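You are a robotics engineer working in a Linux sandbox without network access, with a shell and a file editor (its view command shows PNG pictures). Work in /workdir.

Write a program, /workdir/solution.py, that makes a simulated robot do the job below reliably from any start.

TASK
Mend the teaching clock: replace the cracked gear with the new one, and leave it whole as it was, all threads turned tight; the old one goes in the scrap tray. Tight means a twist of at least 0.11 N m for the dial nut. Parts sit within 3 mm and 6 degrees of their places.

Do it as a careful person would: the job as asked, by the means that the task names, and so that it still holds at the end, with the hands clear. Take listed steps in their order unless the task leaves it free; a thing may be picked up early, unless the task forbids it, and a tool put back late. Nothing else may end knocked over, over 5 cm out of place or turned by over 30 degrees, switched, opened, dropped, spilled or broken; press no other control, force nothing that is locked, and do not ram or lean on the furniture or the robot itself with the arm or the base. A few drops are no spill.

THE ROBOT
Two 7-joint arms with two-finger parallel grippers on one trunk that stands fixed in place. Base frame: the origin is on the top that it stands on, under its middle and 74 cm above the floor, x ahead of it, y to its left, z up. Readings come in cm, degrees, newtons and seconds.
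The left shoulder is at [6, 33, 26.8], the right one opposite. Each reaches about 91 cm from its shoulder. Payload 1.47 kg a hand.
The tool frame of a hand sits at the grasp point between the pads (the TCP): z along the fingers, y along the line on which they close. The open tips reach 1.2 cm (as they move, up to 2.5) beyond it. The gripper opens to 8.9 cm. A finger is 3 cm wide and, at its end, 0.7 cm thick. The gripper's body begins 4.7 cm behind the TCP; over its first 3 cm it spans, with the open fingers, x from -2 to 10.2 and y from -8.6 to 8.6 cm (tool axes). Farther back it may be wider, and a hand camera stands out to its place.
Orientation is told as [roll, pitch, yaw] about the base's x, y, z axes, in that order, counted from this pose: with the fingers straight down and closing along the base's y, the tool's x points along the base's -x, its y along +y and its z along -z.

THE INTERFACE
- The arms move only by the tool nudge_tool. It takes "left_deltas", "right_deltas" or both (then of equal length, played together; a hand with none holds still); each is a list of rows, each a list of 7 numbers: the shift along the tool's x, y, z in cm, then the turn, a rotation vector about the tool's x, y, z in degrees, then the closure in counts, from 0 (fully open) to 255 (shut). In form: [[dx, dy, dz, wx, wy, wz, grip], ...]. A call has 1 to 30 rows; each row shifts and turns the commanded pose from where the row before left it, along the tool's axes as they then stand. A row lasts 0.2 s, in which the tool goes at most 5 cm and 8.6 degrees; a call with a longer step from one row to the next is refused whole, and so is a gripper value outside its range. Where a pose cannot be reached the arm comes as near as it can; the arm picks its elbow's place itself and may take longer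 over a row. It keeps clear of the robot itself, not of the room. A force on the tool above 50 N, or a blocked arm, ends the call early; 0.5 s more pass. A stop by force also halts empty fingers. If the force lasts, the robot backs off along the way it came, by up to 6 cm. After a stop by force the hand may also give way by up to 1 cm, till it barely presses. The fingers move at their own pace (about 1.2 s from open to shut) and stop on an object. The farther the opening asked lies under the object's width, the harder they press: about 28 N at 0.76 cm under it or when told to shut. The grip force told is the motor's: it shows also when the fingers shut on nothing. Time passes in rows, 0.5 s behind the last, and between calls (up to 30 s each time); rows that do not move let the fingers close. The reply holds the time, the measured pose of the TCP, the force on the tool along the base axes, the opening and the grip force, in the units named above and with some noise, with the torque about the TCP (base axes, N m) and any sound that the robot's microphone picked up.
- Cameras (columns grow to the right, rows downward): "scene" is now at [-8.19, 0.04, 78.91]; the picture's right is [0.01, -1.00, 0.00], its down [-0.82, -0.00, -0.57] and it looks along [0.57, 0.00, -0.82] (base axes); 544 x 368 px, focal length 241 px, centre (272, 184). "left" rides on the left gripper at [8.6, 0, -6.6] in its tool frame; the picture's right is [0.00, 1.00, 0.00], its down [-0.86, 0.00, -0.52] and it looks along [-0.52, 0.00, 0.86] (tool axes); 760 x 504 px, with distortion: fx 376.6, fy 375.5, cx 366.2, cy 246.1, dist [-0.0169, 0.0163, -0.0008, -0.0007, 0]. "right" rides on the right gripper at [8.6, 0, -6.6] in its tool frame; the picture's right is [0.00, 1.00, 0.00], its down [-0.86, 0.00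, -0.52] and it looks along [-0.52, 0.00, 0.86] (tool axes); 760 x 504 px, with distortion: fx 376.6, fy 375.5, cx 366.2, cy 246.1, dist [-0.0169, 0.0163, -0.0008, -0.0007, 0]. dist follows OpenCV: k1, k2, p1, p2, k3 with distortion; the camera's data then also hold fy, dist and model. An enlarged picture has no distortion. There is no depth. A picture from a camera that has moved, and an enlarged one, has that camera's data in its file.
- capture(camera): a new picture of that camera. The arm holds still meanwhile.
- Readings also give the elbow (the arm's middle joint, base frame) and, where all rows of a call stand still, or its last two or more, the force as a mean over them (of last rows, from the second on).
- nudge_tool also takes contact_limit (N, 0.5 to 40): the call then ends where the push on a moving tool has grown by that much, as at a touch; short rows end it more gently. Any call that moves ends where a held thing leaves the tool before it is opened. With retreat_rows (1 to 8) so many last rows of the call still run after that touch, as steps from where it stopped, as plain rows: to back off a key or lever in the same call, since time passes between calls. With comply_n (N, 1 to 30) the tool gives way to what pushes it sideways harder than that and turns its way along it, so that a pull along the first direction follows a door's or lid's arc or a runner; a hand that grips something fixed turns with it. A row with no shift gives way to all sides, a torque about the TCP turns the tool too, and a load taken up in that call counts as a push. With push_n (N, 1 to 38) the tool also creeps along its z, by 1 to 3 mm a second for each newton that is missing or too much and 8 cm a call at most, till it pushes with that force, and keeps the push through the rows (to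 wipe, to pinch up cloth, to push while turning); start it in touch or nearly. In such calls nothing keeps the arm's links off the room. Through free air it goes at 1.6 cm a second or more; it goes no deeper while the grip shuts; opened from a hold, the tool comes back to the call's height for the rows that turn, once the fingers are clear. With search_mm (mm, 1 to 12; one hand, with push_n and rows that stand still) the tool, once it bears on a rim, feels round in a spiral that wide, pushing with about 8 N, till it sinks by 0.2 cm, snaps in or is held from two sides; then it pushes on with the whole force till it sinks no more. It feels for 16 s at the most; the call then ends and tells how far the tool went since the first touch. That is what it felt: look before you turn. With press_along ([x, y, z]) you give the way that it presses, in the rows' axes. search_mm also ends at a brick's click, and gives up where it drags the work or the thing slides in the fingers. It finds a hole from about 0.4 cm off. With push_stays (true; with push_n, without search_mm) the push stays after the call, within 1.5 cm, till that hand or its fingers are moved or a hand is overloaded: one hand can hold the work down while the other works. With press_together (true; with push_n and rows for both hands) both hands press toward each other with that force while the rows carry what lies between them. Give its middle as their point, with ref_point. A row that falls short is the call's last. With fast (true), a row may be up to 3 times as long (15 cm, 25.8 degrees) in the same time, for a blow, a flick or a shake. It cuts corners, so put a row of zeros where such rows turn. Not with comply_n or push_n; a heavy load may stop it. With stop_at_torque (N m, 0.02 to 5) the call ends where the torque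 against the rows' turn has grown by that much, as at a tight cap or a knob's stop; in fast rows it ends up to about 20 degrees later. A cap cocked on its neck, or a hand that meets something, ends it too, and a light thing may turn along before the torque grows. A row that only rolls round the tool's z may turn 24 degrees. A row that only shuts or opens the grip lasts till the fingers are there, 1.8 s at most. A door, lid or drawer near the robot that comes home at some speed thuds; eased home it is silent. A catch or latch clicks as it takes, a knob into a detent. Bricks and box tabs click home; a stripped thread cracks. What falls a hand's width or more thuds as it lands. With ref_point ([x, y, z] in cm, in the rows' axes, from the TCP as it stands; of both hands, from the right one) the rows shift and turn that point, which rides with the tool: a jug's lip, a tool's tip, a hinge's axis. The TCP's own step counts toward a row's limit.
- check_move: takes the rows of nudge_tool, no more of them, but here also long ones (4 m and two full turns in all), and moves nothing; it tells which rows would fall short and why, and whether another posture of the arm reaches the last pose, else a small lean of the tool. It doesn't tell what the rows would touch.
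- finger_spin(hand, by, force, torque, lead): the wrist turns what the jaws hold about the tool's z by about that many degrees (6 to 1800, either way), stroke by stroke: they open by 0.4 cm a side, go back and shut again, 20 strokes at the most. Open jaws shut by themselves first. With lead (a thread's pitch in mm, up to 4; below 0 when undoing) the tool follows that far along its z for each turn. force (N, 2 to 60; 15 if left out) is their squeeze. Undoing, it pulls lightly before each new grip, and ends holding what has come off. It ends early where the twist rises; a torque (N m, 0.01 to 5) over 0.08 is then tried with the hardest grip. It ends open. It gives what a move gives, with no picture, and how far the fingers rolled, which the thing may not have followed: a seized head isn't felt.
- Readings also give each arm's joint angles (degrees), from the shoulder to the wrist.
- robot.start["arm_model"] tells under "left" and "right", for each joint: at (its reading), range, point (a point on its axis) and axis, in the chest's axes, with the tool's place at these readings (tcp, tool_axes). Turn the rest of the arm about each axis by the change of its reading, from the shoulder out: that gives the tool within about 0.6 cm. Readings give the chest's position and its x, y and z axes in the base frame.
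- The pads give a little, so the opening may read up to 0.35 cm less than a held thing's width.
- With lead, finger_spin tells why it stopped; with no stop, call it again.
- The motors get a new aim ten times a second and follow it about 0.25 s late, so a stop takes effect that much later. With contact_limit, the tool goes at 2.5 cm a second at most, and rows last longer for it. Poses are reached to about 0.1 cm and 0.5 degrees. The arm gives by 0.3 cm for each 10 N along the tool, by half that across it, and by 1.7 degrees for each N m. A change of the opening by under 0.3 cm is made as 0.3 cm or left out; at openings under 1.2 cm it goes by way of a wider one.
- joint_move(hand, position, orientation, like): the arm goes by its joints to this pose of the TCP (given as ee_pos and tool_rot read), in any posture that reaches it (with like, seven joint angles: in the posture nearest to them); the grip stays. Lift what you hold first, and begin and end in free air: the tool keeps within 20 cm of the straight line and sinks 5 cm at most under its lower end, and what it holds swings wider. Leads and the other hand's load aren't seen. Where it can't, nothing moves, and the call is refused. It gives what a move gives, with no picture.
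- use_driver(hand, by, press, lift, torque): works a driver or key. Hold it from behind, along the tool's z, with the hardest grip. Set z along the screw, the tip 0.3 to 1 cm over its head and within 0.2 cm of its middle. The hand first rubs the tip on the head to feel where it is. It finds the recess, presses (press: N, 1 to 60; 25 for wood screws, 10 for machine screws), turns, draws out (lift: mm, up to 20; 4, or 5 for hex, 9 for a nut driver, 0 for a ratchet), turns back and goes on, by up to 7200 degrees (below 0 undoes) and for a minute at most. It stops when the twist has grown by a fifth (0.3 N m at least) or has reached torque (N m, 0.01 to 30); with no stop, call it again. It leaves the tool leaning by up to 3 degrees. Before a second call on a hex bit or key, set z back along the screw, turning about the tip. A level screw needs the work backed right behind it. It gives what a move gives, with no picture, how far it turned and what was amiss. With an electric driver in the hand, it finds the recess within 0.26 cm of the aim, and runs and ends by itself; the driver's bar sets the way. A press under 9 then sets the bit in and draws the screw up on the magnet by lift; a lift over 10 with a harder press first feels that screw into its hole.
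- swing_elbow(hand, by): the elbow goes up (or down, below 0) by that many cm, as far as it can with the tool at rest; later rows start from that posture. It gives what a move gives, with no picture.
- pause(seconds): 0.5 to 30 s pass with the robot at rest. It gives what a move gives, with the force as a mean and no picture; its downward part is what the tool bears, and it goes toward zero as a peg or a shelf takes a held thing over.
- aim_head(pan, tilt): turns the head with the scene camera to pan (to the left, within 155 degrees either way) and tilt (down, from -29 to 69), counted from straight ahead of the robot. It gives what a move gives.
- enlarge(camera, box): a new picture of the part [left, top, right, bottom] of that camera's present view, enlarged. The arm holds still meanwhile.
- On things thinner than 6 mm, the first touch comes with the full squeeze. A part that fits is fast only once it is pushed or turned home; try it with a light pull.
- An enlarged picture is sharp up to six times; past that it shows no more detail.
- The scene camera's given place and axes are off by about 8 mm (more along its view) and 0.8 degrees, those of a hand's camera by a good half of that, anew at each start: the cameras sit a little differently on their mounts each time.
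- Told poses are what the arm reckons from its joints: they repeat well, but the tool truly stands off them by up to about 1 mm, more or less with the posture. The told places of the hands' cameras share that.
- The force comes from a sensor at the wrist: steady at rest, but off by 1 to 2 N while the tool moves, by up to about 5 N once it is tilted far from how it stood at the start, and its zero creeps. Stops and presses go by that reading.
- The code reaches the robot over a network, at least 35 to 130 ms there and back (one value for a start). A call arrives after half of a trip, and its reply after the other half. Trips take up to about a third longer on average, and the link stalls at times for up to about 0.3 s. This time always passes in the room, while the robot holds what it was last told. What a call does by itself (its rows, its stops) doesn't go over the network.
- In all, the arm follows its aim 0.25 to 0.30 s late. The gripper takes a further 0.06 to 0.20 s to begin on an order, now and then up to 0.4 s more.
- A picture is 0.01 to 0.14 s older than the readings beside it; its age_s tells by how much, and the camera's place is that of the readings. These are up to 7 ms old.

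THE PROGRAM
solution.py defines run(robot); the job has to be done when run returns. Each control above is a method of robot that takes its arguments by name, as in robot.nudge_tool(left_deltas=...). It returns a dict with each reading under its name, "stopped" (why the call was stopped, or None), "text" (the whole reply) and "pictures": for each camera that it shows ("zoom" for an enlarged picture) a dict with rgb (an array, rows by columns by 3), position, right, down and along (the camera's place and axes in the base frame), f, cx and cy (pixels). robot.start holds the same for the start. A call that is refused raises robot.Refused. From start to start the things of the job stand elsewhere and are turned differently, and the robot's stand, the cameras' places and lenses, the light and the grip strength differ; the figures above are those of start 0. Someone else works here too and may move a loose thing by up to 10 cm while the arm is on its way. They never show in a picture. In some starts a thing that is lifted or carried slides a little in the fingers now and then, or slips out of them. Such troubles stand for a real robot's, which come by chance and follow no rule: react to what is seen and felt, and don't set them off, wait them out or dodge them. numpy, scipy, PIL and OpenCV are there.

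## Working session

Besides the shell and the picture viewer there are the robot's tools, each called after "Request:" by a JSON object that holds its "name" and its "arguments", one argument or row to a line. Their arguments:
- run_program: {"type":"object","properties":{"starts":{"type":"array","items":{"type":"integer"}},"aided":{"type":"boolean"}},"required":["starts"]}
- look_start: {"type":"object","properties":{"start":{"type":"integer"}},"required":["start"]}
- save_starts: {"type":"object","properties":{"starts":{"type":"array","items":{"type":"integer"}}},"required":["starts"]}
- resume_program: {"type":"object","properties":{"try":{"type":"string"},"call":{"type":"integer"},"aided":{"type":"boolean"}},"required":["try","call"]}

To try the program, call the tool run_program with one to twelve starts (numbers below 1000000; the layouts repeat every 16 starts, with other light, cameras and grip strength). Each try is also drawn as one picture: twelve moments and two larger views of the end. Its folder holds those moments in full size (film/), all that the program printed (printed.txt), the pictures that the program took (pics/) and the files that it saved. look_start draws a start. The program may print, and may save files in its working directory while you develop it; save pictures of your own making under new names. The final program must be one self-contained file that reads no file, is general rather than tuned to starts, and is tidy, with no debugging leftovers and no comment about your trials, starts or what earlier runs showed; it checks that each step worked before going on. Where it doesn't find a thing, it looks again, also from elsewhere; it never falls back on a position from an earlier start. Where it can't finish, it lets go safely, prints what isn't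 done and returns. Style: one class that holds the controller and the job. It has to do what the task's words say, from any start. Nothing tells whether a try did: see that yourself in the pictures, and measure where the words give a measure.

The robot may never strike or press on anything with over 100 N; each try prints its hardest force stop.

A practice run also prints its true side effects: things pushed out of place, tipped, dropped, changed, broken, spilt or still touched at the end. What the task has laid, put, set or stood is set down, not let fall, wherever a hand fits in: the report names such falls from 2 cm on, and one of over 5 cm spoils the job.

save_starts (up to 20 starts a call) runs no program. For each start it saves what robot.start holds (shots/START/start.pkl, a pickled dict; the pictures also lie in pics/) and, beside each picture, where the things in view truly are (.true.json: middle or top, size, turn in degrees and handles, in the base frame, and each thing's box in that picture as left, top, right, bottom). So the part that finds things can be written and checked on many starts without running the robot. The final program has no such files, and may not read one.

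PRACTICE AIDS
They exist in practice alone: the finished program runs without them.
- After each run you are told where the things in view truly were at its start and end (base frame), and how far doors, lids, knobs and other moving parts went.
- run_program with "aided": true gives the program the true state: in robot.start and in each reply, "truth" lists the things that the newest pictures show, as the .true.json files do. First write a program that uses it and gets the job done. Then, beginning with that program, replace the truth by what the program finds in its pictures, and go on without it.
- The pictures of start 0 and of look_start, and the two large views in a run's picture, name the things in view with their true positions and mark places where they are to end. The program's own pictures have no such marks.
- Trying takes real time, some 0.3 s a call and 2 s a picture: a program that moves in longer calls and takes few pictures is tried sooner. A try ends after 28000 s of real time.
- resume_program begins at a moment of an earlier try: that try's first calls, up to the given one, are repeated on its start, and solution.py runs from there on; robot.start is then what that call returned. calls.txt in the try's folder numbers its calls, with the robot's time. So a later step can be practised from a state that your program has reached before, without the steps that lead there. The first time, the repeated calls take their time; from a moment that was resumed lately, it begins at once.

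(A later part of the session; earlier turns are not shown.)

```bash
cd /workdir; sed -n 420,800p solution.py
```

```text
                                borderMode=cv2.BORDER_REPLICATE)
            change = colours[:, -1] - colours[:, 0]
            share = np.einsum("nkc,nc->nk", colours - colours[:, :1], change) / ((change ** 2).sum(1)[:, None] + 1e-6)
            edge = edge + normal * 5.5 * (0.5 - np.clip(share, 0, 1).mean(1, keepdims=True))
        return edge

    def silhouette(self, view, name, position):
        """Rays along the edge of the part's colour, and a grid of rays with what they meet."""
        radius = PARTS[name].discs[0][0]
        scale = view.focal[0] / np.linalg.norm(position - view.origin)
        mask = self.colour_mask(view, name).astype(np.uint8)
        if radius > 3:
            teeth = cv2.getStructuringElement(cv2.MORPH_ELLIPSE, (2 * int(np.ceil(0.3 * scale)) + 1,) * 2)
            mask = cv2.morphologyEx(mask, cv2.MORPH_CLOSE, teeth)
        margin = 2 * int(np.ceil(0.06 * scale)) + 3
        unsure = cv2.dilate(self.blind(view, name), np.ones((margin, margin))) > 0
        rows, columns = np.nonzero((mask[:, 1:] != mask[:, :-1]) & ~unsure[:, 1:])
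        edge = np.c_[columns + 0.5, rows]
        rows, columns = np.nonzero((mask[1:] != mask[:-1]) & ~unsure[1:])
        edge = np.r_[edge, np.c_[columns, rows + 0.5]][:30000]
        if radius < 3 and len(edge):
            edge = self.sharpen(view, mask, edge)
        step = max(1, int(0.12 * scale))
        rows, columns = np.mgrid[:mask.shape[0]:step, :mask.shape[1]:step].reshape(2, -1)
        pixels = np.c_[columns, rows]
        near = np.linalg.norm(pixels - self.project(view, position), axis=1) < 14 * scale
        keep = near & ~unsure[rows, columns]
        hsv = self.hsv(view)[rows[keep], columns[keep]]
        own = mask[rows[keep], columns[keep]] > 0
        origin, edge = self.rays(view, edge)
        return SimpleNamespace(origin=origin, edge=edge, grid=self.rays(view, pixels[keep])[1], own=own,
                               other=~own & (hsv[:, 1] > 0.4) & (hsv[:, 2] > 0.15), cell=(step / scale) ** 2)

    def fit(self, name, shapes, pose, spread, frame=np.eye(3), covered=False):
        """Lays the part's outline on its silhouettes; gives the pose and a match from 0 to 1.

        spread: how far the pose may be off (three shifts, three turns, along the axes of frame).
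        covered: other parts may lie over it.
        """
        def posed(s):
            return pose[0] + frame @ s[:3], self.turn(frame @ s[3:]) @ pose[1]

        spread, state = np.array(spread, float), np.zeros(6)
        for band, soft in ((0.9, 0.25), (0.45, 0.08), (0.2, 0.03)):
            edges = []
            for shape in shapes:
                near = shape.edge[abs(self.outline_gap(name, posed(state), shape.origin, shape.edge)) < band]
                edges.append((shape.origin, near[::len(near) // 250 + 1]))
            count = sum(len(rays) for _, rays in edges)
            if count < 25:
                return pose, 0.0

            def errors(s):
                at = posed(s * spread)
                gap = np.concatenate([self.outline_gap(name, at, *edge) for edge in edges]) / soft
                return np.r_[np.sign(gap) * np.sqrt(np.log1p(gap ** 2) * 60 * len(shapes) / count), s]

            state = least_squares(errors, state / spread, max_nfev=12, ftol=1e-3).x * spread
        both = either = area = 0
        for shape in shapes:
            gap = self.outline_gap(name, posed(state), shape.origin, shape.grid)
            inside = (gap < 0) & ~(shape.other & covered)
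            both += (inside & shape.own).sum()
            either += (inside | shape.own & (gap < 0.5)).sum()
            area += inside.sum() * shape.cell / len(shapes)
        return posed(state), both / either if area > 0.6 * PARTS[name].discs[0][0] ** 2 else 0.0

    def blobs(self, view, name):
        """Patches of the part's colour and size: the pixels of their thickest and their farthest point."""
        part, mask = PARTS[name], self.colour_mask(view, name).astype(np.uint8)
        mask = cv2.morphologyEx(mask, cv2.MORPH_OPEN, np.ones((3, 3)))
        _, labels, stats, _ = cv2.connectedComponentsWithStats(mask)
        found = []
        for label in 1 + np.nonzero(stats[1:, cv2.CC_STAT_AREA] > 40)[0]:
            patch = (labels == label).astype(np.uint8)
            shade = np.median(self.hsv(view)[patch > 0, 1])
            outline = max(cv2.findContours(patch, cv2.RETR_EXTERNAL, cv2.CHAIN_APPROX_NONE)[0], key=len)
            depth = cv2.distanceTransform(cv2.fillPoly(patch, [outline], 1), cv2.DIST_L2, 5)
            middle = np.argwhere(depth > 0.92 * depth.max()).mean(0)[::-1]
            track = np.array([self.on_plane(view, middle, z) for z in np.arange(FACE_Z - 1, 9.5, 0.5)])
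            from_arbor = np.linalg.norm(track[:, :2] - self.dial[:2], axis=1)
            spot = track[from_arbor.argmin() if from_arbor.min() < 2.5 else 0]
            size = depth.max() * np.linalg.norm(spot - view.origin) / view.focal[0] / part.discs[0][0]
            x, y, _ = self.in_clock(spot)
            if 0.4 < size < 1.7 and part.shade[0] < shade < part.shade[1] and abs(x) < 48 and -28 < y < 21:
                far = outline[np.linalg.norm(outline[:, 0] - middle, axis=1).argmax(), 0]
                found.append(SimpleNamespace(middle=middle, far=far.astype(float), track=track, spot=spot,
                                             misfit=abs(np.log(size))))
        return sorted(found, key=lambda blob: blob.misfit)

    def pointed(self, name, view, pose):
        """The pose turned so that the pointer lies where the view shows it, if it does."""
        (position, axes), (_, neck, _, tip, _, top) = pose, PARTS[name].pointer
        radii, turns = np.linspace(0.7 * neck + 1, tip - 0.5, 12)[:, None], np.arange(-180, 180, 1.0)
        reach = self.ring((0, 0, 0), radii, turns + self.bearing(axes[:, 0]), 0)
        pixels = self.project(view, position + reach + UP * (axes[2, 2] * top + axes[2, 0] * radii[..., None]))
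        mask = self.colour_mask(view, name).astype(np.float32)
        own = cv2.remap(mask, pixels.astype(np.float32), None, cv2.INTER_LINEAR)
        cover = gaussian_filter1d(own.mean(0), 2, mode="wrap")
        return (position, self.turn(UP * turns[cover.argmax()]) @ axes) if cover.max() > 0.65 else pose

    def look_for(self, name, view, pose, spread, covered=False):
        """Fits a part that ought to lie near the given pose."""
        shapes, best = [self.silhouette(view, name, pose[0])], (pose, 0.0)
        if PARTS[name].pointer and abs(pose[1][2, 0]) < 0.35:
            pose = self.pointed(name, view, pose)
        for turn in (0, -7, 7, -16, 16) if PARTS[name].pointer else (0,):
            result = self.fit(name, shapes, (pose[0], self.turn(UP * turn) @ pose[1]), spread, covered=covered)
            best = max(best, result, key=lambda found: found[1])
            if best[1] > 0.87:
                break
        return best

    def crossing(self, views, pixels):
        """The point nearest to the rays through one pixel of each view."""
        left, right = np.zeros((3, 3)), np.zeros(3)
        for view, pixel in zip(views, pixels):
            origin, ray = self.rays(view, pixel)
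            across = np.eye(3) - np.outer(ray, ray) / (ray @ ray)
            left, right = left + across, right + across @ origin
        return np.linalg.lstsq(left, right, rcond=None)[0]

    def any_pose(self, name, sightings):
        """Pose of a part that lies in whatever way, from (view, enlarged view, blob) seen from several sides."""
        part, (views, close_views, blobs) = PARTS[name], zip(*sightings)
        middle = self.crossing(views, [blob.middle for blob in blobs])
        shapes = [self.silhouette(view, name, middle) for view in close_views]
        if part.pointer:
            tips = [self.crossing(views, [blob.far for blob in blobs])]
            tips += [self.on_plane(view, blob.far, middle[2]) for view, blob in zip(views, blobs)]
            lines = []
            for line in self.unit(tips - middle):
                if all(line @ other < 0.97 for other in lines):
                    lines.append(line)
        else:
            lines = [self.turn(UP * angle)[:, 0] for angle in (0, 60, 120)]
        results = []
        for number, line in enumerate(lines):
            level = self.turn(UP * self.bearing(line)) @ self.turn([0, -np.degrees(np.arcsin(line[2])), 0])
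            for roll in (0, 180, 35, -35, 145, -145, 90, -90):
                if number == 0 or part.pointer or roll % 180:
                    axes = level @ self.turn([roll, 0, 0])
                    start = middle - axes[:, 2] * part.discs[0][2] / 2, axes
                    results.append(self.fit(name, shapes, start, [1, 1, 1, 25, 25, 25], covered=True))

        def merit(result):
            pose, match = result
            gaps = np.concatenate([self.outline_gap(name, pose, shape.origin, shape.edge) for shape in shapes])
            sunk = max(self.floor(pose[0]) - 0.2 - self.lowest(name, pose), 0)
            return match + np.exp(-abs(gaps) / 0.06).mean() - 0.3 * sunk + 0.1 * (abs(pose[1][2, 2]) > 0.99)

        (position, axes), match = max(results, key=merit)
        if name == NUT and axes[2, 2] < 0:
            position, axes = position + axes[:, 2] * part.discs[0][2], axes @ self.turn([180, 0, 0])
        if not part.pointer:
            axes = axes @ self.turn(UP * (self.bearing(axes[2]) - 90))
        ground = min((0, BOARD_Z, TRAY_Z, FACE_Z), key=lambda height: abs(position[2] - 0.1 - height))
        if axes[2, 2] > 0.99 and abs(position[2] - 0.1 - ground) < 0.2:
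            position, axes = np.r_[position[:2], ground], self.turn(UP * self.bearing(axes[:, 0]))
        return (position, axes), match

    def floor(self, point):
        """Height of the table, the board or the dial under a point."""
        local = abs(self.in_clock(point)[:2])
        return FACE_Z if np.hypot(*local) < DIAL_RADIUS - 3.5 else BOARD_Z * (local < BOARD_HALF - 3).all()

    @staticmethod
    def board_grid(step, half):
        return np.meshgrid(*[np.arange(-reach, reach + step / 2, step) for reach in half])

    def find_tray(self, views):
        """Middle of the black tray, or None."""
        x, y = self.board_grid(0.25, BOARD_HALF + 12)
        points, votes, count = self.on_clock(x, y, 1.9), np.zeros(x.shape), np.zeros(x.shape)
        for view in views:
            colours, shown = self.sample(view, points)
            votes += np.where((colours / self.white).max(-1) < 0.33, 1, -1) * shown
            count += shown
        dark = votes / np.maximum(count, 1)
        size = abs(np.mgrid[-30:31, -30:31]).max(0) * 0.25
        inside, around = (size < TRAY_HALF) & (size > 3.3), size > TRAY_HALF + 0.3
        score = cv2.filter2D(dark, -1, inside / inside.sum() - around / around.sum(), borderType=cv2.BORDER_CONSTANT)
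        score[(abs(x) > BOARD_HALF[0] + 6) | (abs(y) > BOARD_HALF[1] + 5)] = 0
        best = np.unravel_index(score.argmax(), score.shape)
        return self.on_clock(x[best], y[best], TRAY_Z) if score[best] > 0.7 else None

    def map_board(self, views):
        """Notes how much bare board there is around each of its points."""
        x, y = self.board_grid(0.2, BOARD_HALF)
        points, votes = self.on_clock(x, y, BOARD_Z), np.zeros(x.shape)
        for view in views:
            colours, shown = self.sample(view, points)
            colours = colours / self.white
            tint = (colours[..., 0] - colours[..., 2]) / (colours.max(-1) + 0.02)
            bare = (tint > -0.35) & (tint < 0.06) & (colours.max(-1) > 0.3) & (colours.max(-1) < 0.8)
            votes += np.where(bare, 1, -0.9) * shown
        bare = np.pad((votes > 0) & (np.hypot(x, y) > DIAL_RADIUS), 1).astype(np.uint8)
        self.bare = points, 0.2 * cv2.distanceTransform(bare, cv2.DIST_L2, 5)[1:-1, 1:-1]

    # ------------------------------------------------------------------ the arm

    def call(self, control, **arguments):
        reply = getattr(self.robot, control)(**arguments)
        if f"{self.hand}_ee_pos" in reply:
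            self.state = reply
        return reply

    def reading(self, name):
        return self.state[f"{self.hand}_{name}"]

    def tool(self):
        axes = Rotation.from_euler("xyz", self.reading("tool_rot"), degrees=True).as_matrix()
        return np.array(self.reading("ee_pos"), float), axes @ FINGERS_DOWN

    def other_hand(self):
        return "left" if self.hand == "right" else "right"

    @contextmanager
    def helper(self):
        """Lets the other hand work for a while."""
        held, self.held, self.hand = self.held, None, self.other_hand()
        try:
            yield
        finally:
            self.held, self.hand = held, self.other_hand()

    def shoulder(self, hand=None):
        start = self.robot.start
        return start["chest position"] + np.array(start["arm_model"][hand or self.hand]["point"][0])

    def facing(self, heading):
        """Tool axes with the fingers straight down and the camera on the side of that heading."""
        return self.turn(UP * heading) @ np.diag([1.0, -1.0, -1.0])

    def rolled(self, position, roll):
        """The upright tool pose at a position with the wrist rolled so far from the middle of its range."""
        return position, self.facing(self.bearing(position - self.shoulder()) + roll)

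    def roll_of(self, pose):
        return self.wrap(self.bearing(pose[1][:, 1]) + 90 - self.bearing(pose[0] - self.shoulder()))

    def stretch(self, pose):
        """How far out from the shoulder the wrist is at a tool pose."""
        return np.linalg.norm((pose[0] - 26 * pose[1][:, 2] - self.shoulder())[:2])

    def reaches(self, pose):
        return 23.5 < self.stretch(pose) < 70.3 and abs(self.roll_of(pose)) < WRIST_RANGE + 15

    def play(self, rows, **options):
        """Plays rows of shifts and turns; tells whether a stop that was asked for ended them."""
        rows = [[*map(float, row), self.grip[self.hand]] for row in rows]
        for first in range(0, len(rows), 30):
            reply = self.call("nudge_tool", **{f"{self.hand}_deltas": rows[first:first + 30]}, **options)
            stopped = reply["stopped"] or ""
            if "held thing" in stopped or self.held and self.reading("opening") < 0.3 * self.taken.width:
                raise Slipped("a part slipped out of the fingers")
            if "blocked" in stopped or stopped and not options:
                raise Blocked(f"the arm was stopped: {stopped}")
            if stopped:
                return True
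        return False

    def move(self, pose, step=3.0, **options):
        """Goes straight to a pose, rolling the way that the wrist allows."""
        start = self.tool()
        swing = self.wrap(self.bearing(pose[1][:, 1]) - self.bearing(start[1][:, 1]))
        if abs(swing) > 20:
            swing += 360 * np.round((self.roll_of(pose) - self.roll_of(start) - swing) / 360)
        lean = Rotation.from_matrix(start[1].T @ self.turn(-UP * swing) @ pose[1]).as_rotvec(degrees=True)
        shift = pose[0] - start[0]
        count = int(np.ceil(max(np.linalg.norm(shift) / step, (abs(swing) + np.linalg.norm(lean)) / 8.4, 1)))
        way = [self.turn(UP * swing * share) @ start[1] @ self.turn(lean * share)
               for share in np.linspace(0, 1, count + 1)]
        return self.play([[*(shift / count) @ a, *Rotation.from_matrix(a.T @ b).as_rotvec(degrees=True)]
                          for a, b in zip(way, way[1:])], **options)

    def swing_to(self, pose, like=None):
        """Goes to a pose through free air by the joints; unless told otherwise elbow up and the wrist bent down."""
        spin = self.robot.start["arm_model"][self.hand]["axis"][0][2]
        like = like or [float(spin * self.bearing(pose[0] - self.shoulder())), 10, 0, 90, 0, 80, 0]
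        angles = Rotation.from_matrix(pose[1] @ FINGERS_DOWN).as_euler("xyz", degrees=True)
        self.call("joint_move", hand=self.hand, position=pose[0].tolist(), orientation=angles.tolist(), like=like)

    def bend_back(self):
        """Keeps the tool's pose but bends the wrist the other way, as a hand that points outward and level needs it."""
        *arm, twist, bend, roll = self.reading("joint angles")
        with suppress(self.robot.Refused):
            if bend > 0:
                self.swing_to(self.tool(), [*arm, float(self.wrap(twist + 180)), -bend, float(self.wrap(roll + 180))])

    def shift(self, offset, step=3.0, **options):
        position, axes = self.tool()
        return self.move((position + offset, axes), step, **options)

    def settle(self, pose, within):
        """Goes to a pose until the point just beyond the finger tips lies that near its aim."""
        for _ in range(5):
            position, axes = self.tool()
            miss = (position - pose[0] + 3 * (axes - pose[1])[:, 2]) @ pose[1]
            there = np.linalg.norm(miss * [1, 1, 0.2]) < within and np.allclose(axes, pose[1], atol=0.016)
            if there or np.linalg.norm(self.reading("wrist_force")) > 9:
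                return
            self.move(pose)

    def rise(self, height=TRAVEL_Z):
        gap = height - self.tool()[0][2]
        if gap > 0.3:
            self.shift(UP * gap)

    def retreat(self, height):
        """Takes the hand up to a height, and in from a far reach."""
        self.rise()
        position, axes = self.tool()
        out = (position - self.shoulder()) * [1, 1, 0]
        inward = out * min(0, 50 / np.linalg.norm(out) - 1)
        self.move((position + inward + UP * max(height - position[2], 0), axes), 4.5)

    def travel(self, pose):
        """Goes to a pose by way of a height that clears the clock; tells whether it met something on the way down."""
        self.rise()
        position, axes = pose
        above = np.r_[position[:2], max(position[2], TRAVEL_Z)], axes
        self.move(above)
        if np.linalg.norm(self.tool()[0] - above[0]) > 2 and self.reaches(above):     # the arm is in an awkward posture
            self.rise(24)
            self.swing_to((np.r_[position[:2], 24], axes))
            self.move(above)
        return position[2] < TRAVEL_Z - 0.1 and self.move(pose, 0.5, contact_limit=6)

    def stroke(self, angle, step=23.0, rise=0.0, **options):
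        """Rolls the tool about its own axis; above zero is anticlockwise seen from above."""
        count = max(1, int(np.ceil(abs(angle) / step)))
        return self.play([[0, 0, -rise / count, 0, 0, -angle / count]] * count, **options)

    def aim_jaws(self, opening):
        """Sets the opening that the next rows ask for."""
        self.grip[self.hand] = int(np.interp(opening, [0, 1.2, 2.28, 3.29, 5.4, 8.88], [255, 220, 190, 160, 100, 0]))

    def jaws(self, opening):
        self.aim_jaws(opening)
        self.play([np.zeros(6)])
        return self.reading("opening")

    def moment(self):
        """The torque on the tool at rest."""
        self.play([np.zeros(6)] * 2)
        return np.array(self.reading("moment"))

    def look(self):
        return self.view_of(self.call("capture", camera=self.hand)["pictures"][self.hand], True)

    def look_closely(self, view, camera, point, radius):
        """An enlarged picture of what lies within the radius around a point of that view."""
        size = np.array(view.rgb.shape[1::-1])
        half = np.clip(view.focal[0] * radius / ((point - view.origin) @ view.axes[:, 2]) / size[1], 0.09, 0.5) * size
        middle = np.clip(self.project(view, point), half, size - half)
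        box = [int(value) for value in np.r_[middle - half, middle + half]]
        return self.view_of(self.call("enlarge", camera=camera, box=box)["pictures"]["zoom"], view.on_hand)

    # ------------------------------------------------------------------ getting to know the place

    def see_dial(self, picture):
        """Notes where the dial lies if the head's picture shows it."""
        view = self.view_of(picture, False)
        rough = self.spot_dial(view)
        if rough is not None:
            close = self.look_closely(view, "scene", np.r_[rough[:2], FACE_Z], 15)
            self.dial = (self.measure_dial(close, rough, known_turn=False) or [None])[0]
        return self.dial is not None

    def find_clock(self):
        """Looks around for the dial with the head; tells whether it was found."""
        for pan, tilt in ((0, 55), (-35, 50), (35, 50), (0, 35)):
            self.call("aim_head", pan=pan, tilt=tilt)
            if self.see_dial(self.call("capture", camera="scene")["pictures"]["scene"]):
                return True
        return False

    def stand_aside(self, distance):
        """Lifts the hand high and takes it that far to its own side."""
        self.retreat(42)
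```

```bash
cd /workdir; sed -n 800,1250p solution.py
```

```text
        self.retreat(42)
        self.move((np.array([50, np.sign(self.shoulder()[1]) * distance, 46]), self.tool()[1]), 4.5)

    def choose_arm(self):
        """Takes the arm that stays off the side of the 12, where the leaflet stands, if it reaches the whole board."""
        ends = self.on_clock([20, -24], [-7, 8], 0)
        reach = {hand: np.linalg.norm((ends - self.shoulder(hand))[:, :2], axis=1).max() for hand in ("left", "right")}
        if not self.leaflet_way:
            self.hand = min(reach, key=lambda hand: self.in_clock(self.shoulder(hand))[1])
            if reach[self.hand] > 70:
                self.hand = min(reach, key=reach.get)
            with self.helper():
                self.stand_aside(min(33, np.sign(self.shoulder()[1]) * self.dial[1] + 43))
        if reach[self.hand] > 80:
            raise Trouble("the board is out of reach")
        if self.in_clock(self.shoulder())[1] > 25:      # a stretched upper arm would sink onto the leaflet
            self.span = 62.0

    def survey(self):
        """Looks at the clock from several sides; calibrates the hand camera and finds the tray and the gear."""
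        self.rise(36)
        self.swing_to(self.rolled(self.on_clock(0, 0, 35), 0))
        self.aim_jaws(4)
        views = [self.look()]
        for stations in (((10, -2, 23, 110), (-10, -2, 23, -10), (0, 0, 16, -WRIST_RANGE)),
                         ((8, -6, 26, -70), (-8, -6, 26, 50), (0, -3, 20, WRIST_RANGE))):
            for *place, roll in stations:
                self.move(self.rolled(self.on_clock(*place), roll), 4)
                views.append(self.look())
            if self.calibrate(views):
                self.tray = self.find_tray(views)
                if self.tray is not None:
                    break
        if self.tray is None:
            raise Trouble("the dial or the scrap tray could not be made out")
        self.map_board(views)
        self.poses = {name: self.seat(name) for name in self.stack}
        gears = [blob for view in views for blob in self.blobs(view, NEW_GEAR)
                 if np.linalg.norm(self.in_clock(blob.spot)[:2]) > DIAL_RADIUS]
        if gears:
            spot = min(gears, key=lambda blob: blob.misfit).spot
            self.poses[NEW_GEAR] = np.r_[spot[:2], BOARD_Z], self.seat(NEW_GEAR)[1]
        else:
            self.poses[NEW_GEAR] = self.search(NEW_GEAR)

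    def follow_dial(self, view):
        found = self.measure_dial(view, self.dial)
        if found and len(found[2][0]) > 24:
            self.dial = found[0]

    def lookout(self, spot, height, roll):
        """A tool pose within reach from which the camera sees the spot."""
        position = np.r_[spot[:2], height]
        for _ in range(2):
            position = np.r_[spot[:2], height] + self.rolled(position, roll)[1][:, 0] * (height - 14) * 0.4
            x, y, _ = self.in_clock(position)
            out = self.on_clock(np.clip(x, -36, 24), min(y, 6), height) - self.shoulder() * [1, 1, 0]
            radius = np.hypot(*out[:2])
            reach = np.clip(radius, 26, self.span + 2 - 0.2 * height)
            position = np.r_[self.shoulder()[:2] + out[:2] * reach / radius, height]
        return self.rolled(position, roll)

    def search(self, name):
        """Finds a part that is not where it was, and how it lies."""
        self.aim_jaws(8.8)
        last = self.poses.get(name, self.seat(name))[0]
        others = [pose[0] for other, pose in self.poses.items()
                  if other != name and other not in self.strays and PARTS[other].discs == PARTS[name].discs]
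        tried = []
        for spot, height, roll in [(last, 22, 0), (last, 22, 120), (last, 22, -120)] + [
                (self.on_clock(x, -4, 0), 30, roll) for x, roll in ((-20, -90), (-20, 90), (16, 90), (16, -90))]:
            self.travel(self.lookout(spot, height, roll))
            for blob in self.blobs(self.look(), name)[:3]:
                if any(np.linalg.norm((blob.spot - place)[:2]) < 2 for place in others + tried):
                    continue
                sightings = []
                for side in sorted((-110, 0, 110), key=lambda angle: abs(angle - roll - 1)):
                    self.travel(self.lookout(blob.spot, 15, side))
                    view = self.look()
                    for other in self.blobs(view, name):
                        gaps = np.linalg.norm(other.track - blob.track, axis=1)
                        if gaps.min() < 3:
                            middle = self.on_plane(view, (other.middle + other.far) / 2, other.track[gaps.argmin(), 2])
                            sightings.append((view, self.look_closely(view, self.hand, middle, 7), other))
                            break
                pose, match = self.any_pose(name, sightings) if len(sightings) > 1 else (None, 0)
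                if match > 0.7:
                    self.strays.discard(name)
                    return pose
                tried.append(blob.spot)
        raise Trouble(f"the {name} is nowhere to be seen")

    # ------------------------------------------------------------------ taking and putting

    def obstacles(self, but=None):
        """What stands on the board, as upright cylinders (x, y, radius, top)."""
        things = [(*self.dial[:2], DIAL_RADIUS, FACE_Z)]
        things += [(*self.seat(name)[0][:2], 0.45, PARTS[name].pin) for name in (NUT, NEW_GEAR)]
        for along in np.linspace(-1, 1, 9):
            for x, y in ((along, -1), (along, 1), (-1, along), (1, along)):
                things.append((*self.on_clock(*self.in_clock(self.tray) + 5.2 * np.array([x, y, 0]))[:2], 0.6, 3.0))
        for name, (position, axes) in self.poses.items():
            part = PARTS[name]
            if name != but and name not in self.strays:
                things += [(*position[:2], radius, position[2] + top) for radius, _, top in part.discs]
                for x in np.arange(1.5, part.pointer[3], 0.5) if part.pointer else ():
                    half, neck, barb, _, _, top = part.pointer
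                    point = position + axes @ [x, 0, top]
                    things.append((*point[:2], barb if abs(x - neck - 0.3) < 0.6 else half, point[2] + 0.1))
        return np.array(things)

    def crowding(self, pose, opening, obstacles):
        """How deep the open gripper would get into the things around it and toward the leaflet."""
        inner, tip = opening / 2, self.finger_tip(opening - 1.4)
        profile = (0, 0), (0.8, 0), (1.0, 0.6), (1.25, 1.2), (1.45, 1.75), (1.9, 2.9), (2.3, 4.1)
        points = [(x, side * (inner + out), tip - back)
                  for side in (-1, 1) for x in np.linspace(-1.5, 1.5, 5) for out, back in profile]
        points += [(x, y, -4.7) for x in (-2, 4, 10.2) for y in (-7, -3, 0, 3, 7)]
        points = pose[0] + np.array(points) @ pose[1].T
        sideways = obstacles[:, 2] + 0.3 - np.linalg.norm(points[:, None, :2] - obstacles[:, :2], axis=2)
        depth = np.minimum(sideways, obstacles[:, 3] + 0.05 - points[:, 2:]).max(1)
        local = self.in_clock(points)
        ground = BOARD_Z * (abs(local[:, :2]) < BOARD_HALF + 1).all(1) + 0.05
        return max(depth.max(), (ground - points[:, 2]).max(), 0.2 * (local[:, 1].max() - 18), 0)

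    def holding_pose(self, goal, hold):
        """The tool pose that puts a part so held at the goal."""
        axes = goal[1] @ hold[1].T
        return goal[0] - axes @ hold[0], axes

    def above(self, goal, height=TRAVEL_Z):
        """The tool pose that holds the held part over its goal."""
        position, axes = self.holding_pose(goal, self.hold)
        return np.r_[position[:2], height], axes

    def grasp(self, grip, heading, lean=0, aside=0, play=1.4):
        """Works a grip out: the camera toward a heading of the part's frame, the tool leaning and set off so far."""
        side = self.turn([-grip.roll, 0, 0])
        axes = side @ self.facing(heading) @ self.turn([0, lean, 0])
        tips = grip.spot + side[:, 2] * 1.5 * abs(np.sin(np.radians(lean))) + axes[:, 0] * aside
        hold = (axes[:, 2] * self.finger_tip(grip.width) - tips) @ axes, axes.T
        cost = 42 * grip.makeshift + abs(lean) + 8 * abs(aside) + 16 * (1.4 - play)
        if grip.headings is ALONG:
            backward = heading > 90
            cost += 8 * (heading % 180 > 0) + (20 * (not backward) if grip.roll else 4 * backward)
        return SimpleNamespace(grip=grip, hold=hold, opening=grip.width + play, cost=cost)

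    def grasps(self, name, pose):
        """The ways to take a part that lies like this."""
        roll = self.bearing(pose[1][2, :0:-1])
        for grip in PARTS[name].grips[:1 if name in self.stack else None]:
            if abs(self.wrap(grip.roll - roll)) < 55:
                stances = [(lean, 0) for lean in (0, -6, 6, -12, 12, -20, 20)[:5 if name in (NUT, MINUTE) else 7]]
                if grip.makeshift:
                    stances[3:] = (0, -0.9), (0, 0.9)
                for heading, stance, play in product(grip.headings, stances, (1.4, 0.9)):
                    yield self.grasp(grip, heading, *stance, play)

    def plan_grasp(self, name, pose, goal):
        """The grasp that is clear and within reach here and, if it can be, at the goal; and whether it is cramped."""
        obstacles, choices = self.obstacles(name), []
        for grasp in self.grasps(name, pose):
            here = self.holding_pose(pose, grasp.hold)
            if not self.reaches(here) or self.tilt(-here[1][:, 2]) > 55:
                continue
            hover = here[0] - here[1][:, 2] * HOVER, here[1]
            crowding = max(self.crowding(at, grasp.opening, obstacles) for at in (here, hover))
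            balks = sum(np.linalg.norm(at - here[0]) < 0.7 and abs(axes[:, 1] @ here[1][:, 1]) > 0.95
                        for at, axes in self.balked)
            cramp = 80 * crowding + 300 * max(crowding - 0.2, 0) + 70 * balks
            cost = (cramp + grasp.cost + 6 * max(self.stretch(here) - self.span, 0)
                    + abs(self.roll_of(here) - self.roll_of(self.tool())) / 100)
            if grasp.grip is PARTS[name].grips[0]:
                there = self.holding_pose(goal, grasp.hold)
                cost += min(20 * self.crowding(there, grasp.opening, obstacles) + 40 * (not self.reaches(there)), 40)
            choices.append((cost, cramp, grasp))
        _, cramp, grasp = min(choices, key=lambda choice: choice[0], default=(0, np.inf, None))
        return grasp, cramp > 60

    def locate(self, name):
        """Looks for a part that got away; one that has landed on its pin counts as sitting wrongly there."""
        position, _ = self.poses[name] = self.search(name)
        if np.linalg.norm((position - self.seat(name)[0])[:2]) < 0.5 and position[2] < PARTS[name].pin - 0.1:
            self.stack += [name] * (name not in self.stack)
            self.misfits.add(name)
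            raise Slipped(f"the {name} has fallen back on its pin")
        self.stack = [other for other in self.stack if other != name]
        self.misfits.discard(name)

    def approach(self, name, goal):
        """Hovers over the part and looks at it; gives the grasp planned for it."""
        for _ in range(8):
            if name in self.strays:
                self.locate(name)
            pose = self.poses[name]
            if 55 < self.tilt(pose[1][:, 2]) < 125 and self.tip_over(name):
                continue
            grasp, cramped = self.plan_grasp(name, pose, goal)
            if cramped and name not in self.stack and self.push_clear(name):
                continue
            if grasp is None:
                raise Trouble(f"the {name} lies where the fingers cannot get at it")
            position, axes = self.holding_pose(pose, grasp.hold)
            self.aim_jaws(grasp.opening)
            if self.travel((position - axes[:, 2] * HOVER, axes)):
                self.balked.append((position, axes))
                continue
            view = self.look()
            if name in self.stack:
                self.follow_dial(view)
                found, match = self.inspect(name, view)
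            else:
                found, match = self.look_for(name, view, pose, LYING, covered=True)
            if match > (0.45 if name in self.stack else 0.7):
                self.poses[name] = found
                if np.linalg.norm(found[0] - pose[0]) < 1 and found[1][:, 0] @ pose[1][:, 0] > 0.9:
                    return grasp
            else:
                self.strays.add(name)
        raise Trouble(f"the {name} could not be approached")

    def shove(self, name, middle, reach, ways, length):
        """Pushes a part with the side of the shut fingers; tells whether there was room for that.

        The tips aim at middle and meet the part that reach before it. ways: (cost, direction) to choose from.
        """
        obstacles, choices = self.obstacles(name), []
        for (cost, way), heading, aside in product(ways, (90, -90), (0, -0.8, 0.8)):
            axes = self.facing(self.bearing(way) + heading)
            start = middle - way * (reach + 1.7) + axes[:, 0] * aside + UP * TIP
            crowding = max(self.crowding((start + way * far, axes), 0, obstacles) for far in np.linspace(0, length, 4))
            if crowding < 0.2 and self.reaches((start, axes)):
                effort = 5 * crowding + abs(aside) + abs(self.roll_of((start, axes))) / 500
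                choices.append((cost + effort, start, axes, way))
        if not choices:
            return False
        _, start, axes, way = min(choices, key=lambda choice: choice[0])
        self.aim_jaws(0)
        if not self.travel((start, axes)):
            self.shift(way * length, 0.2, contact_limit=4)
            self.shift(-way * 0.5)
        self.rise()
        self.strays.add(name)
        self.balked.clear()
        return True

    def tip_over(self, name):
        """Pushes a part that stands on its rim over onto its underside."""
        (position, axes), (radius, _, height) = self.poses[name], PARTS[name].discs[0]
        way = self.unit(-axes[:, 2] * [1, 1, 0])
        ways = [(0, way), (0, -way)] if name == NUT else [(0, way)]
        middle = position + axes[:, 2] * height / 2 + UP * 0.6 * radius
        return self.shove(name, middle, height / 2, ways, 1.4 + 0.7 * radius)

    def push_clear(self, name):
        """Pushes a part that lies too close to something into the open."""
        (position, axes), obstacles, ways = self.poses[name], self.obstacles(name), []
        middle = np.r_[position[:2], self.lowest(name, (position, axes)) + 0.3]
        walls = obstacles[obstacles[:, 3] > middle[2]]
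        for angle in range(0, 360, 15):
            way = self.turn(UP * angle)[:, 0]
            track = middle + np.arange(5.0)[:, None] * way
            room = (np.linalg.norm(track[:, None, :2] - walls[:, :2], axis=2) - walls[:, 2]).min(1)
            clear = room.min() > min(room[0], PARTS[name].discs[0][0] + 0.3) - 0.15
            if clear and (not PARTS[name].pointer or way @ axes[:, 0] > -0.3):
                ways.append((10 * (self.floor(track[-1]) < self.floor(middle)) - min(room[-1], 5), way))
        return self.shove(name, middle, PARTS[name].discs[0][0], ways, 6)

    def close_on(self, name, grasp):
        """Goes down around the part and shuts the jaws; tells whether they hold it."""
        pose, width = self.holding_pose(self.poses[name], grasp.hold), grasp.grip.width
        self.settle((pose[0] - pose[1][:, 2] * (HOVER - 0.4), pose[1]), 0.12)
        self.move(pose, 0.4, contact_limit=5)
        if np.linalg.norm(self.tool()[0] - pose[0]) < 0.4 and abs(self.jaws(0) - width) < min(0.35, 0.7 * width):
            position, axes = self.tool()
            x, _, z = (self.poses[name][0] - position) @ axes
            self.held, self.taken, self.hold = name, grasp.grip, (np.array([x, grasp.hold[0][1], z]), grasp.hold[1])
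            self.balked.clear()
            return True
        self.balked.append(pose)
        self.let_go(grasp.opening)
        return False

    def let_go(self, opening=None, back=HOVER):
        opening = opening or self.reading("opening") + 1.3
        self.held = None
        self.jaws(opening)
        self.shift(-back * self.tool()[1][:, 2], 1.5)

    def lift(self):
        """Draws the held part straight up, off its pin if it sits on one."""
        name = self.held
        clear = self.tool()[0][2] + (PARTS[name].pin - PARTS[name].seat[2] + 0.4 if name in self.stack else 1.2)
        for _ in range(5):
            if not self.shift(UP * max(clear - self.tool()[0][2], 0.1), 0.4, contact_limit=7):
                break
        else:
            self.let_go()
            raise Slipped(f"the {name} does not come free")
        if name in self.stack:
            self.stack.remove(name)
            self.misfits.discard(name)
        self.rise()

    def take(self, name, goal):
        """Picks a part up so that it is held upright."""
        for _ in range(8):
            if self.close_on(name, self.approach(name, goal)):
                self.lift()
                if self.taken.roll and not self.taken.makeshift:
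                    self.turn_over()
                if self.taken is PARTS[name].grips[0]:
                    return
                self.park()
        raise Trouble(f"the {name} could not be gripped")

    def offer(self):
        """Leans the hand so that the held part's flat end points up toward the other arm."""
        if not PARTS[self.held].pointer:
            self.hold = self.hold[0], self.hold[1] @ self.turn(UP * self.bearing(-self.hold[1][0]))
        x, y, _ = self.in_clock(AHEAD)
        spot = self.on_clock(x, min(y, 0), 16.5)
        heading = self.bearing((self.shoulder(self.other_hand()) - spot) * [1, 2.5, 0])
        position, axes = self.holding_pose((spot, self.facing(heading) @ self.turn([0, 55, 0])), self.hold)
        self.travel((position + UP * 2, self.facing(self.bearing(axes[:, 1]) + 90)))
        self.move((position, axes))
        self.check_hold()

    def pinch(self, pose):
        """Brings the fingers around a flat end that is held out; tells whether they shut on it."""
        position, axes = pose
        self.swing_to((position - axes[:, 2] * 6 + UP * 15, axes))
        self.aim_jaws(2.6)
        self.move((position - axes[:, 2] * 5, axes))
        self.settle((position - axes[:, 2] * 4, axes), 0.12)
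        return not self.move(pose, 0.4, contact_limit=5) and self.jaws(0) < 0.8

    def take_back(self, name):
        grasp = self.grasp(PARTS[name].grips[0], 180 * (self.hold[1][0, 0] < 0))
        self.aim_jaws(grasp.opening)
        for _ in range(3):
            position, axes = self.holding_pose(self.poses[name], grasp.hold)
            self.move((position - axes[:, 2] * 3, axes))
            self.poses[name], match = self.look_for(name, self.look(), self.poses[name], [0.2, 0.2, 0.2, 2, 2, 2])
            if match > 0.45 and self.close_on(name, grasp):
                return
        self.shift(-self.tool()[1][:, 2] * 8)
        with self.helper():
            self.shift(UP * (4 - self.tool()[0][2]), 0.4, contact_limit=3)
        raise Slipped(f"the {name} could not be taken back")

    def turn_over(self):
        """Rights the held part: the other hand takes it by its flat end, rolls it over and hands it back."""
        name, (x, z) = self.held, PARTS[self.held].handle
        if self.leaflet_way:
            raise Trouble(f"no hand is free to turn the {name} over")
        axes = np.array([[0, 0, -1], [1, 0, 0], [0, -1, 0]])
        hold = -np.array([x + TIP, 0, z]) @ axes, axes.T
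        self.offer()
        pose = self.holding_pose(self.held_pose(), hold)
        with self.helper():
            home = self.tool(), self.reading("joint angles")
        try:
            with self.helper():
                taken = self.pinch(pose)
            if taken:
                self.strays.add(name)
                self.let_go(back=6)
                with self.helper():
                    self.stroke(-180, 15)
                    position, axes = self.tool()
                self.poses[name] = position + axes @ hold[0], axes @ hold[1]
                self.take_back(name)
                self.strays.discard(name)
        finally:
            with self.helper():
                self.let_go(2.6, back=6)
                self.rise(40)
                self.swing_to(*home)
        position, axes = self.tool()
        self.move((position + UP * 2, self.facing(self.bearing(axes[:, 1]) + 90)))

    def held_pose(self):
        position, axes = self.tool()
        return position + axes @ self.hold[0], axes @ self.hold[1]

    def check_hold(self):
        """Measures how the part sits in the fingers now; gives the view."""
        name, view = self.held, self.look()
        pose, (position, axes) = self.held_pose(), self.tool()
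        close = self.look_closely(view, self.hand, pose[0], max(PARTS[name].discs[0][0], 2.2))
        shapes = [self.silhouette(picture, name, pose[0]) for picture in (view, close)]
        best = pose, 0.0
        for slide, turn in ((0, 0), (0, 8), (0, -8), (0.7, 0), (0.4, 16), (0.4, -16)):
            start = pose[0] + axes[:, 2] * slide, self.turn(pose[1][:, 2] * turn * bool(PARTS[name].pointer)) @ pose[1]
            result = self.fit(name, shapes, start, [0.2, 0.08, 0.3, 1.5, 5, 8], axes)
            best = max(best, result, key=lambda found: found[1])
            if best[1] > 0.9:
                break
        (place, turn), match = best
        if not PARTS[name].pointer:
            turn = turn @ self.turn(UP * self.bearing(pose[1][:, 0] @ turn))
        if match > 0.65:
            self.hold = (place - position) @ axes, axes.T @ turn
        return view, match > 0.65

    def lower(self, goal):
        """Sets the held part down at the goal; tells whether it came to rest there."""
        position, axes = self.holding_pose(goal, self.hold)
        self.move((np.r_[position[:2], self.tool()[0][2]], axes))
        self.move((position + UP * 3.2, axes))
        if not self.move((position + UP * 0.7, axes), 0.4, contact_limit=5):
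            ground = self.lowest(self.held, goal)
            tips = position[2] + axes[2, 2] * self.finger_tip(self.reading("opening")) - abs(axes[2, :2]) @ [1.5, 2]
            self.move((position - UP * min(0.6, tips - ground - 0.17), axes), 0.12, contact_limit=3)
        if self.held_pose()[0][2] > goal[0][2] + 1.1:
            self.rise()
            return False
        name, self.poses[self.held] = self.held, (np.r_[self.held_pose()[0][:2], goal[0][2]], goal[1])
        self.let_go()
        pose, match = self.look_for(name, self.look(), self.poses[name], LYING)
        if match < 0.7:
            self.strays.add(name)
        else:
            self.poses[name] = pose
        return True

    def free_place(self, name, taken=()):
        """A pose on the bare board, close to the dial, with room for the part and the fingers."""
        part, axes = PARTS[name], self.seat(name)[1]
        points, room = self.bare
        room = room.copy()
        for x, y, radius, _ in [*self.obstacles(name), *[(*place[:2], 1.5, 0) for place in taken]]:
            room = np.minimum(room, np.hypot(points[..., 0] - x, points[..., 1] - y) - radius)
        lack = np.maximum(4.6 - room, 0)
        for x in np.arange(3, part.pointer[3] + 1, 1.0) if part.pointer else ():
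            columns, rows = np.round(self.turn(UP * part.turn)[:2, 0] * x / 0.2).astype(int)
            lack = np.maximum(lack, 1.8 - np.roll(room, (-rows, -columns), (0, 1)))
        local, reach = self.in_clock(points), np.linalg.norm((points - self.shoulder())[..., :2], axis=-1)
        cost = (20 * lack + np.hypot(local[..., 0], local[..., 1]) + 2 * np.maximum(local[..., 1] - 2, 0)
                + 5 * abs(reach - np.clip(reach, 30, self.span - 2)))
        return points[np.unravel_index(cost.argmin(), cost.shape)], axes

    def park(self):
        """Lays the held part on the bare board."""
        taken = []
        for _ in range(4):
            position, axes = self.free_place(self.held, taken)
            axes = axes @ self.turn([self.taken.roll, 0, 0])
            position = position + UP * (BOARD_Z - self.lowest(self.held, (position, axes)))
            axes = self.reachable_turn(position, axes)
```

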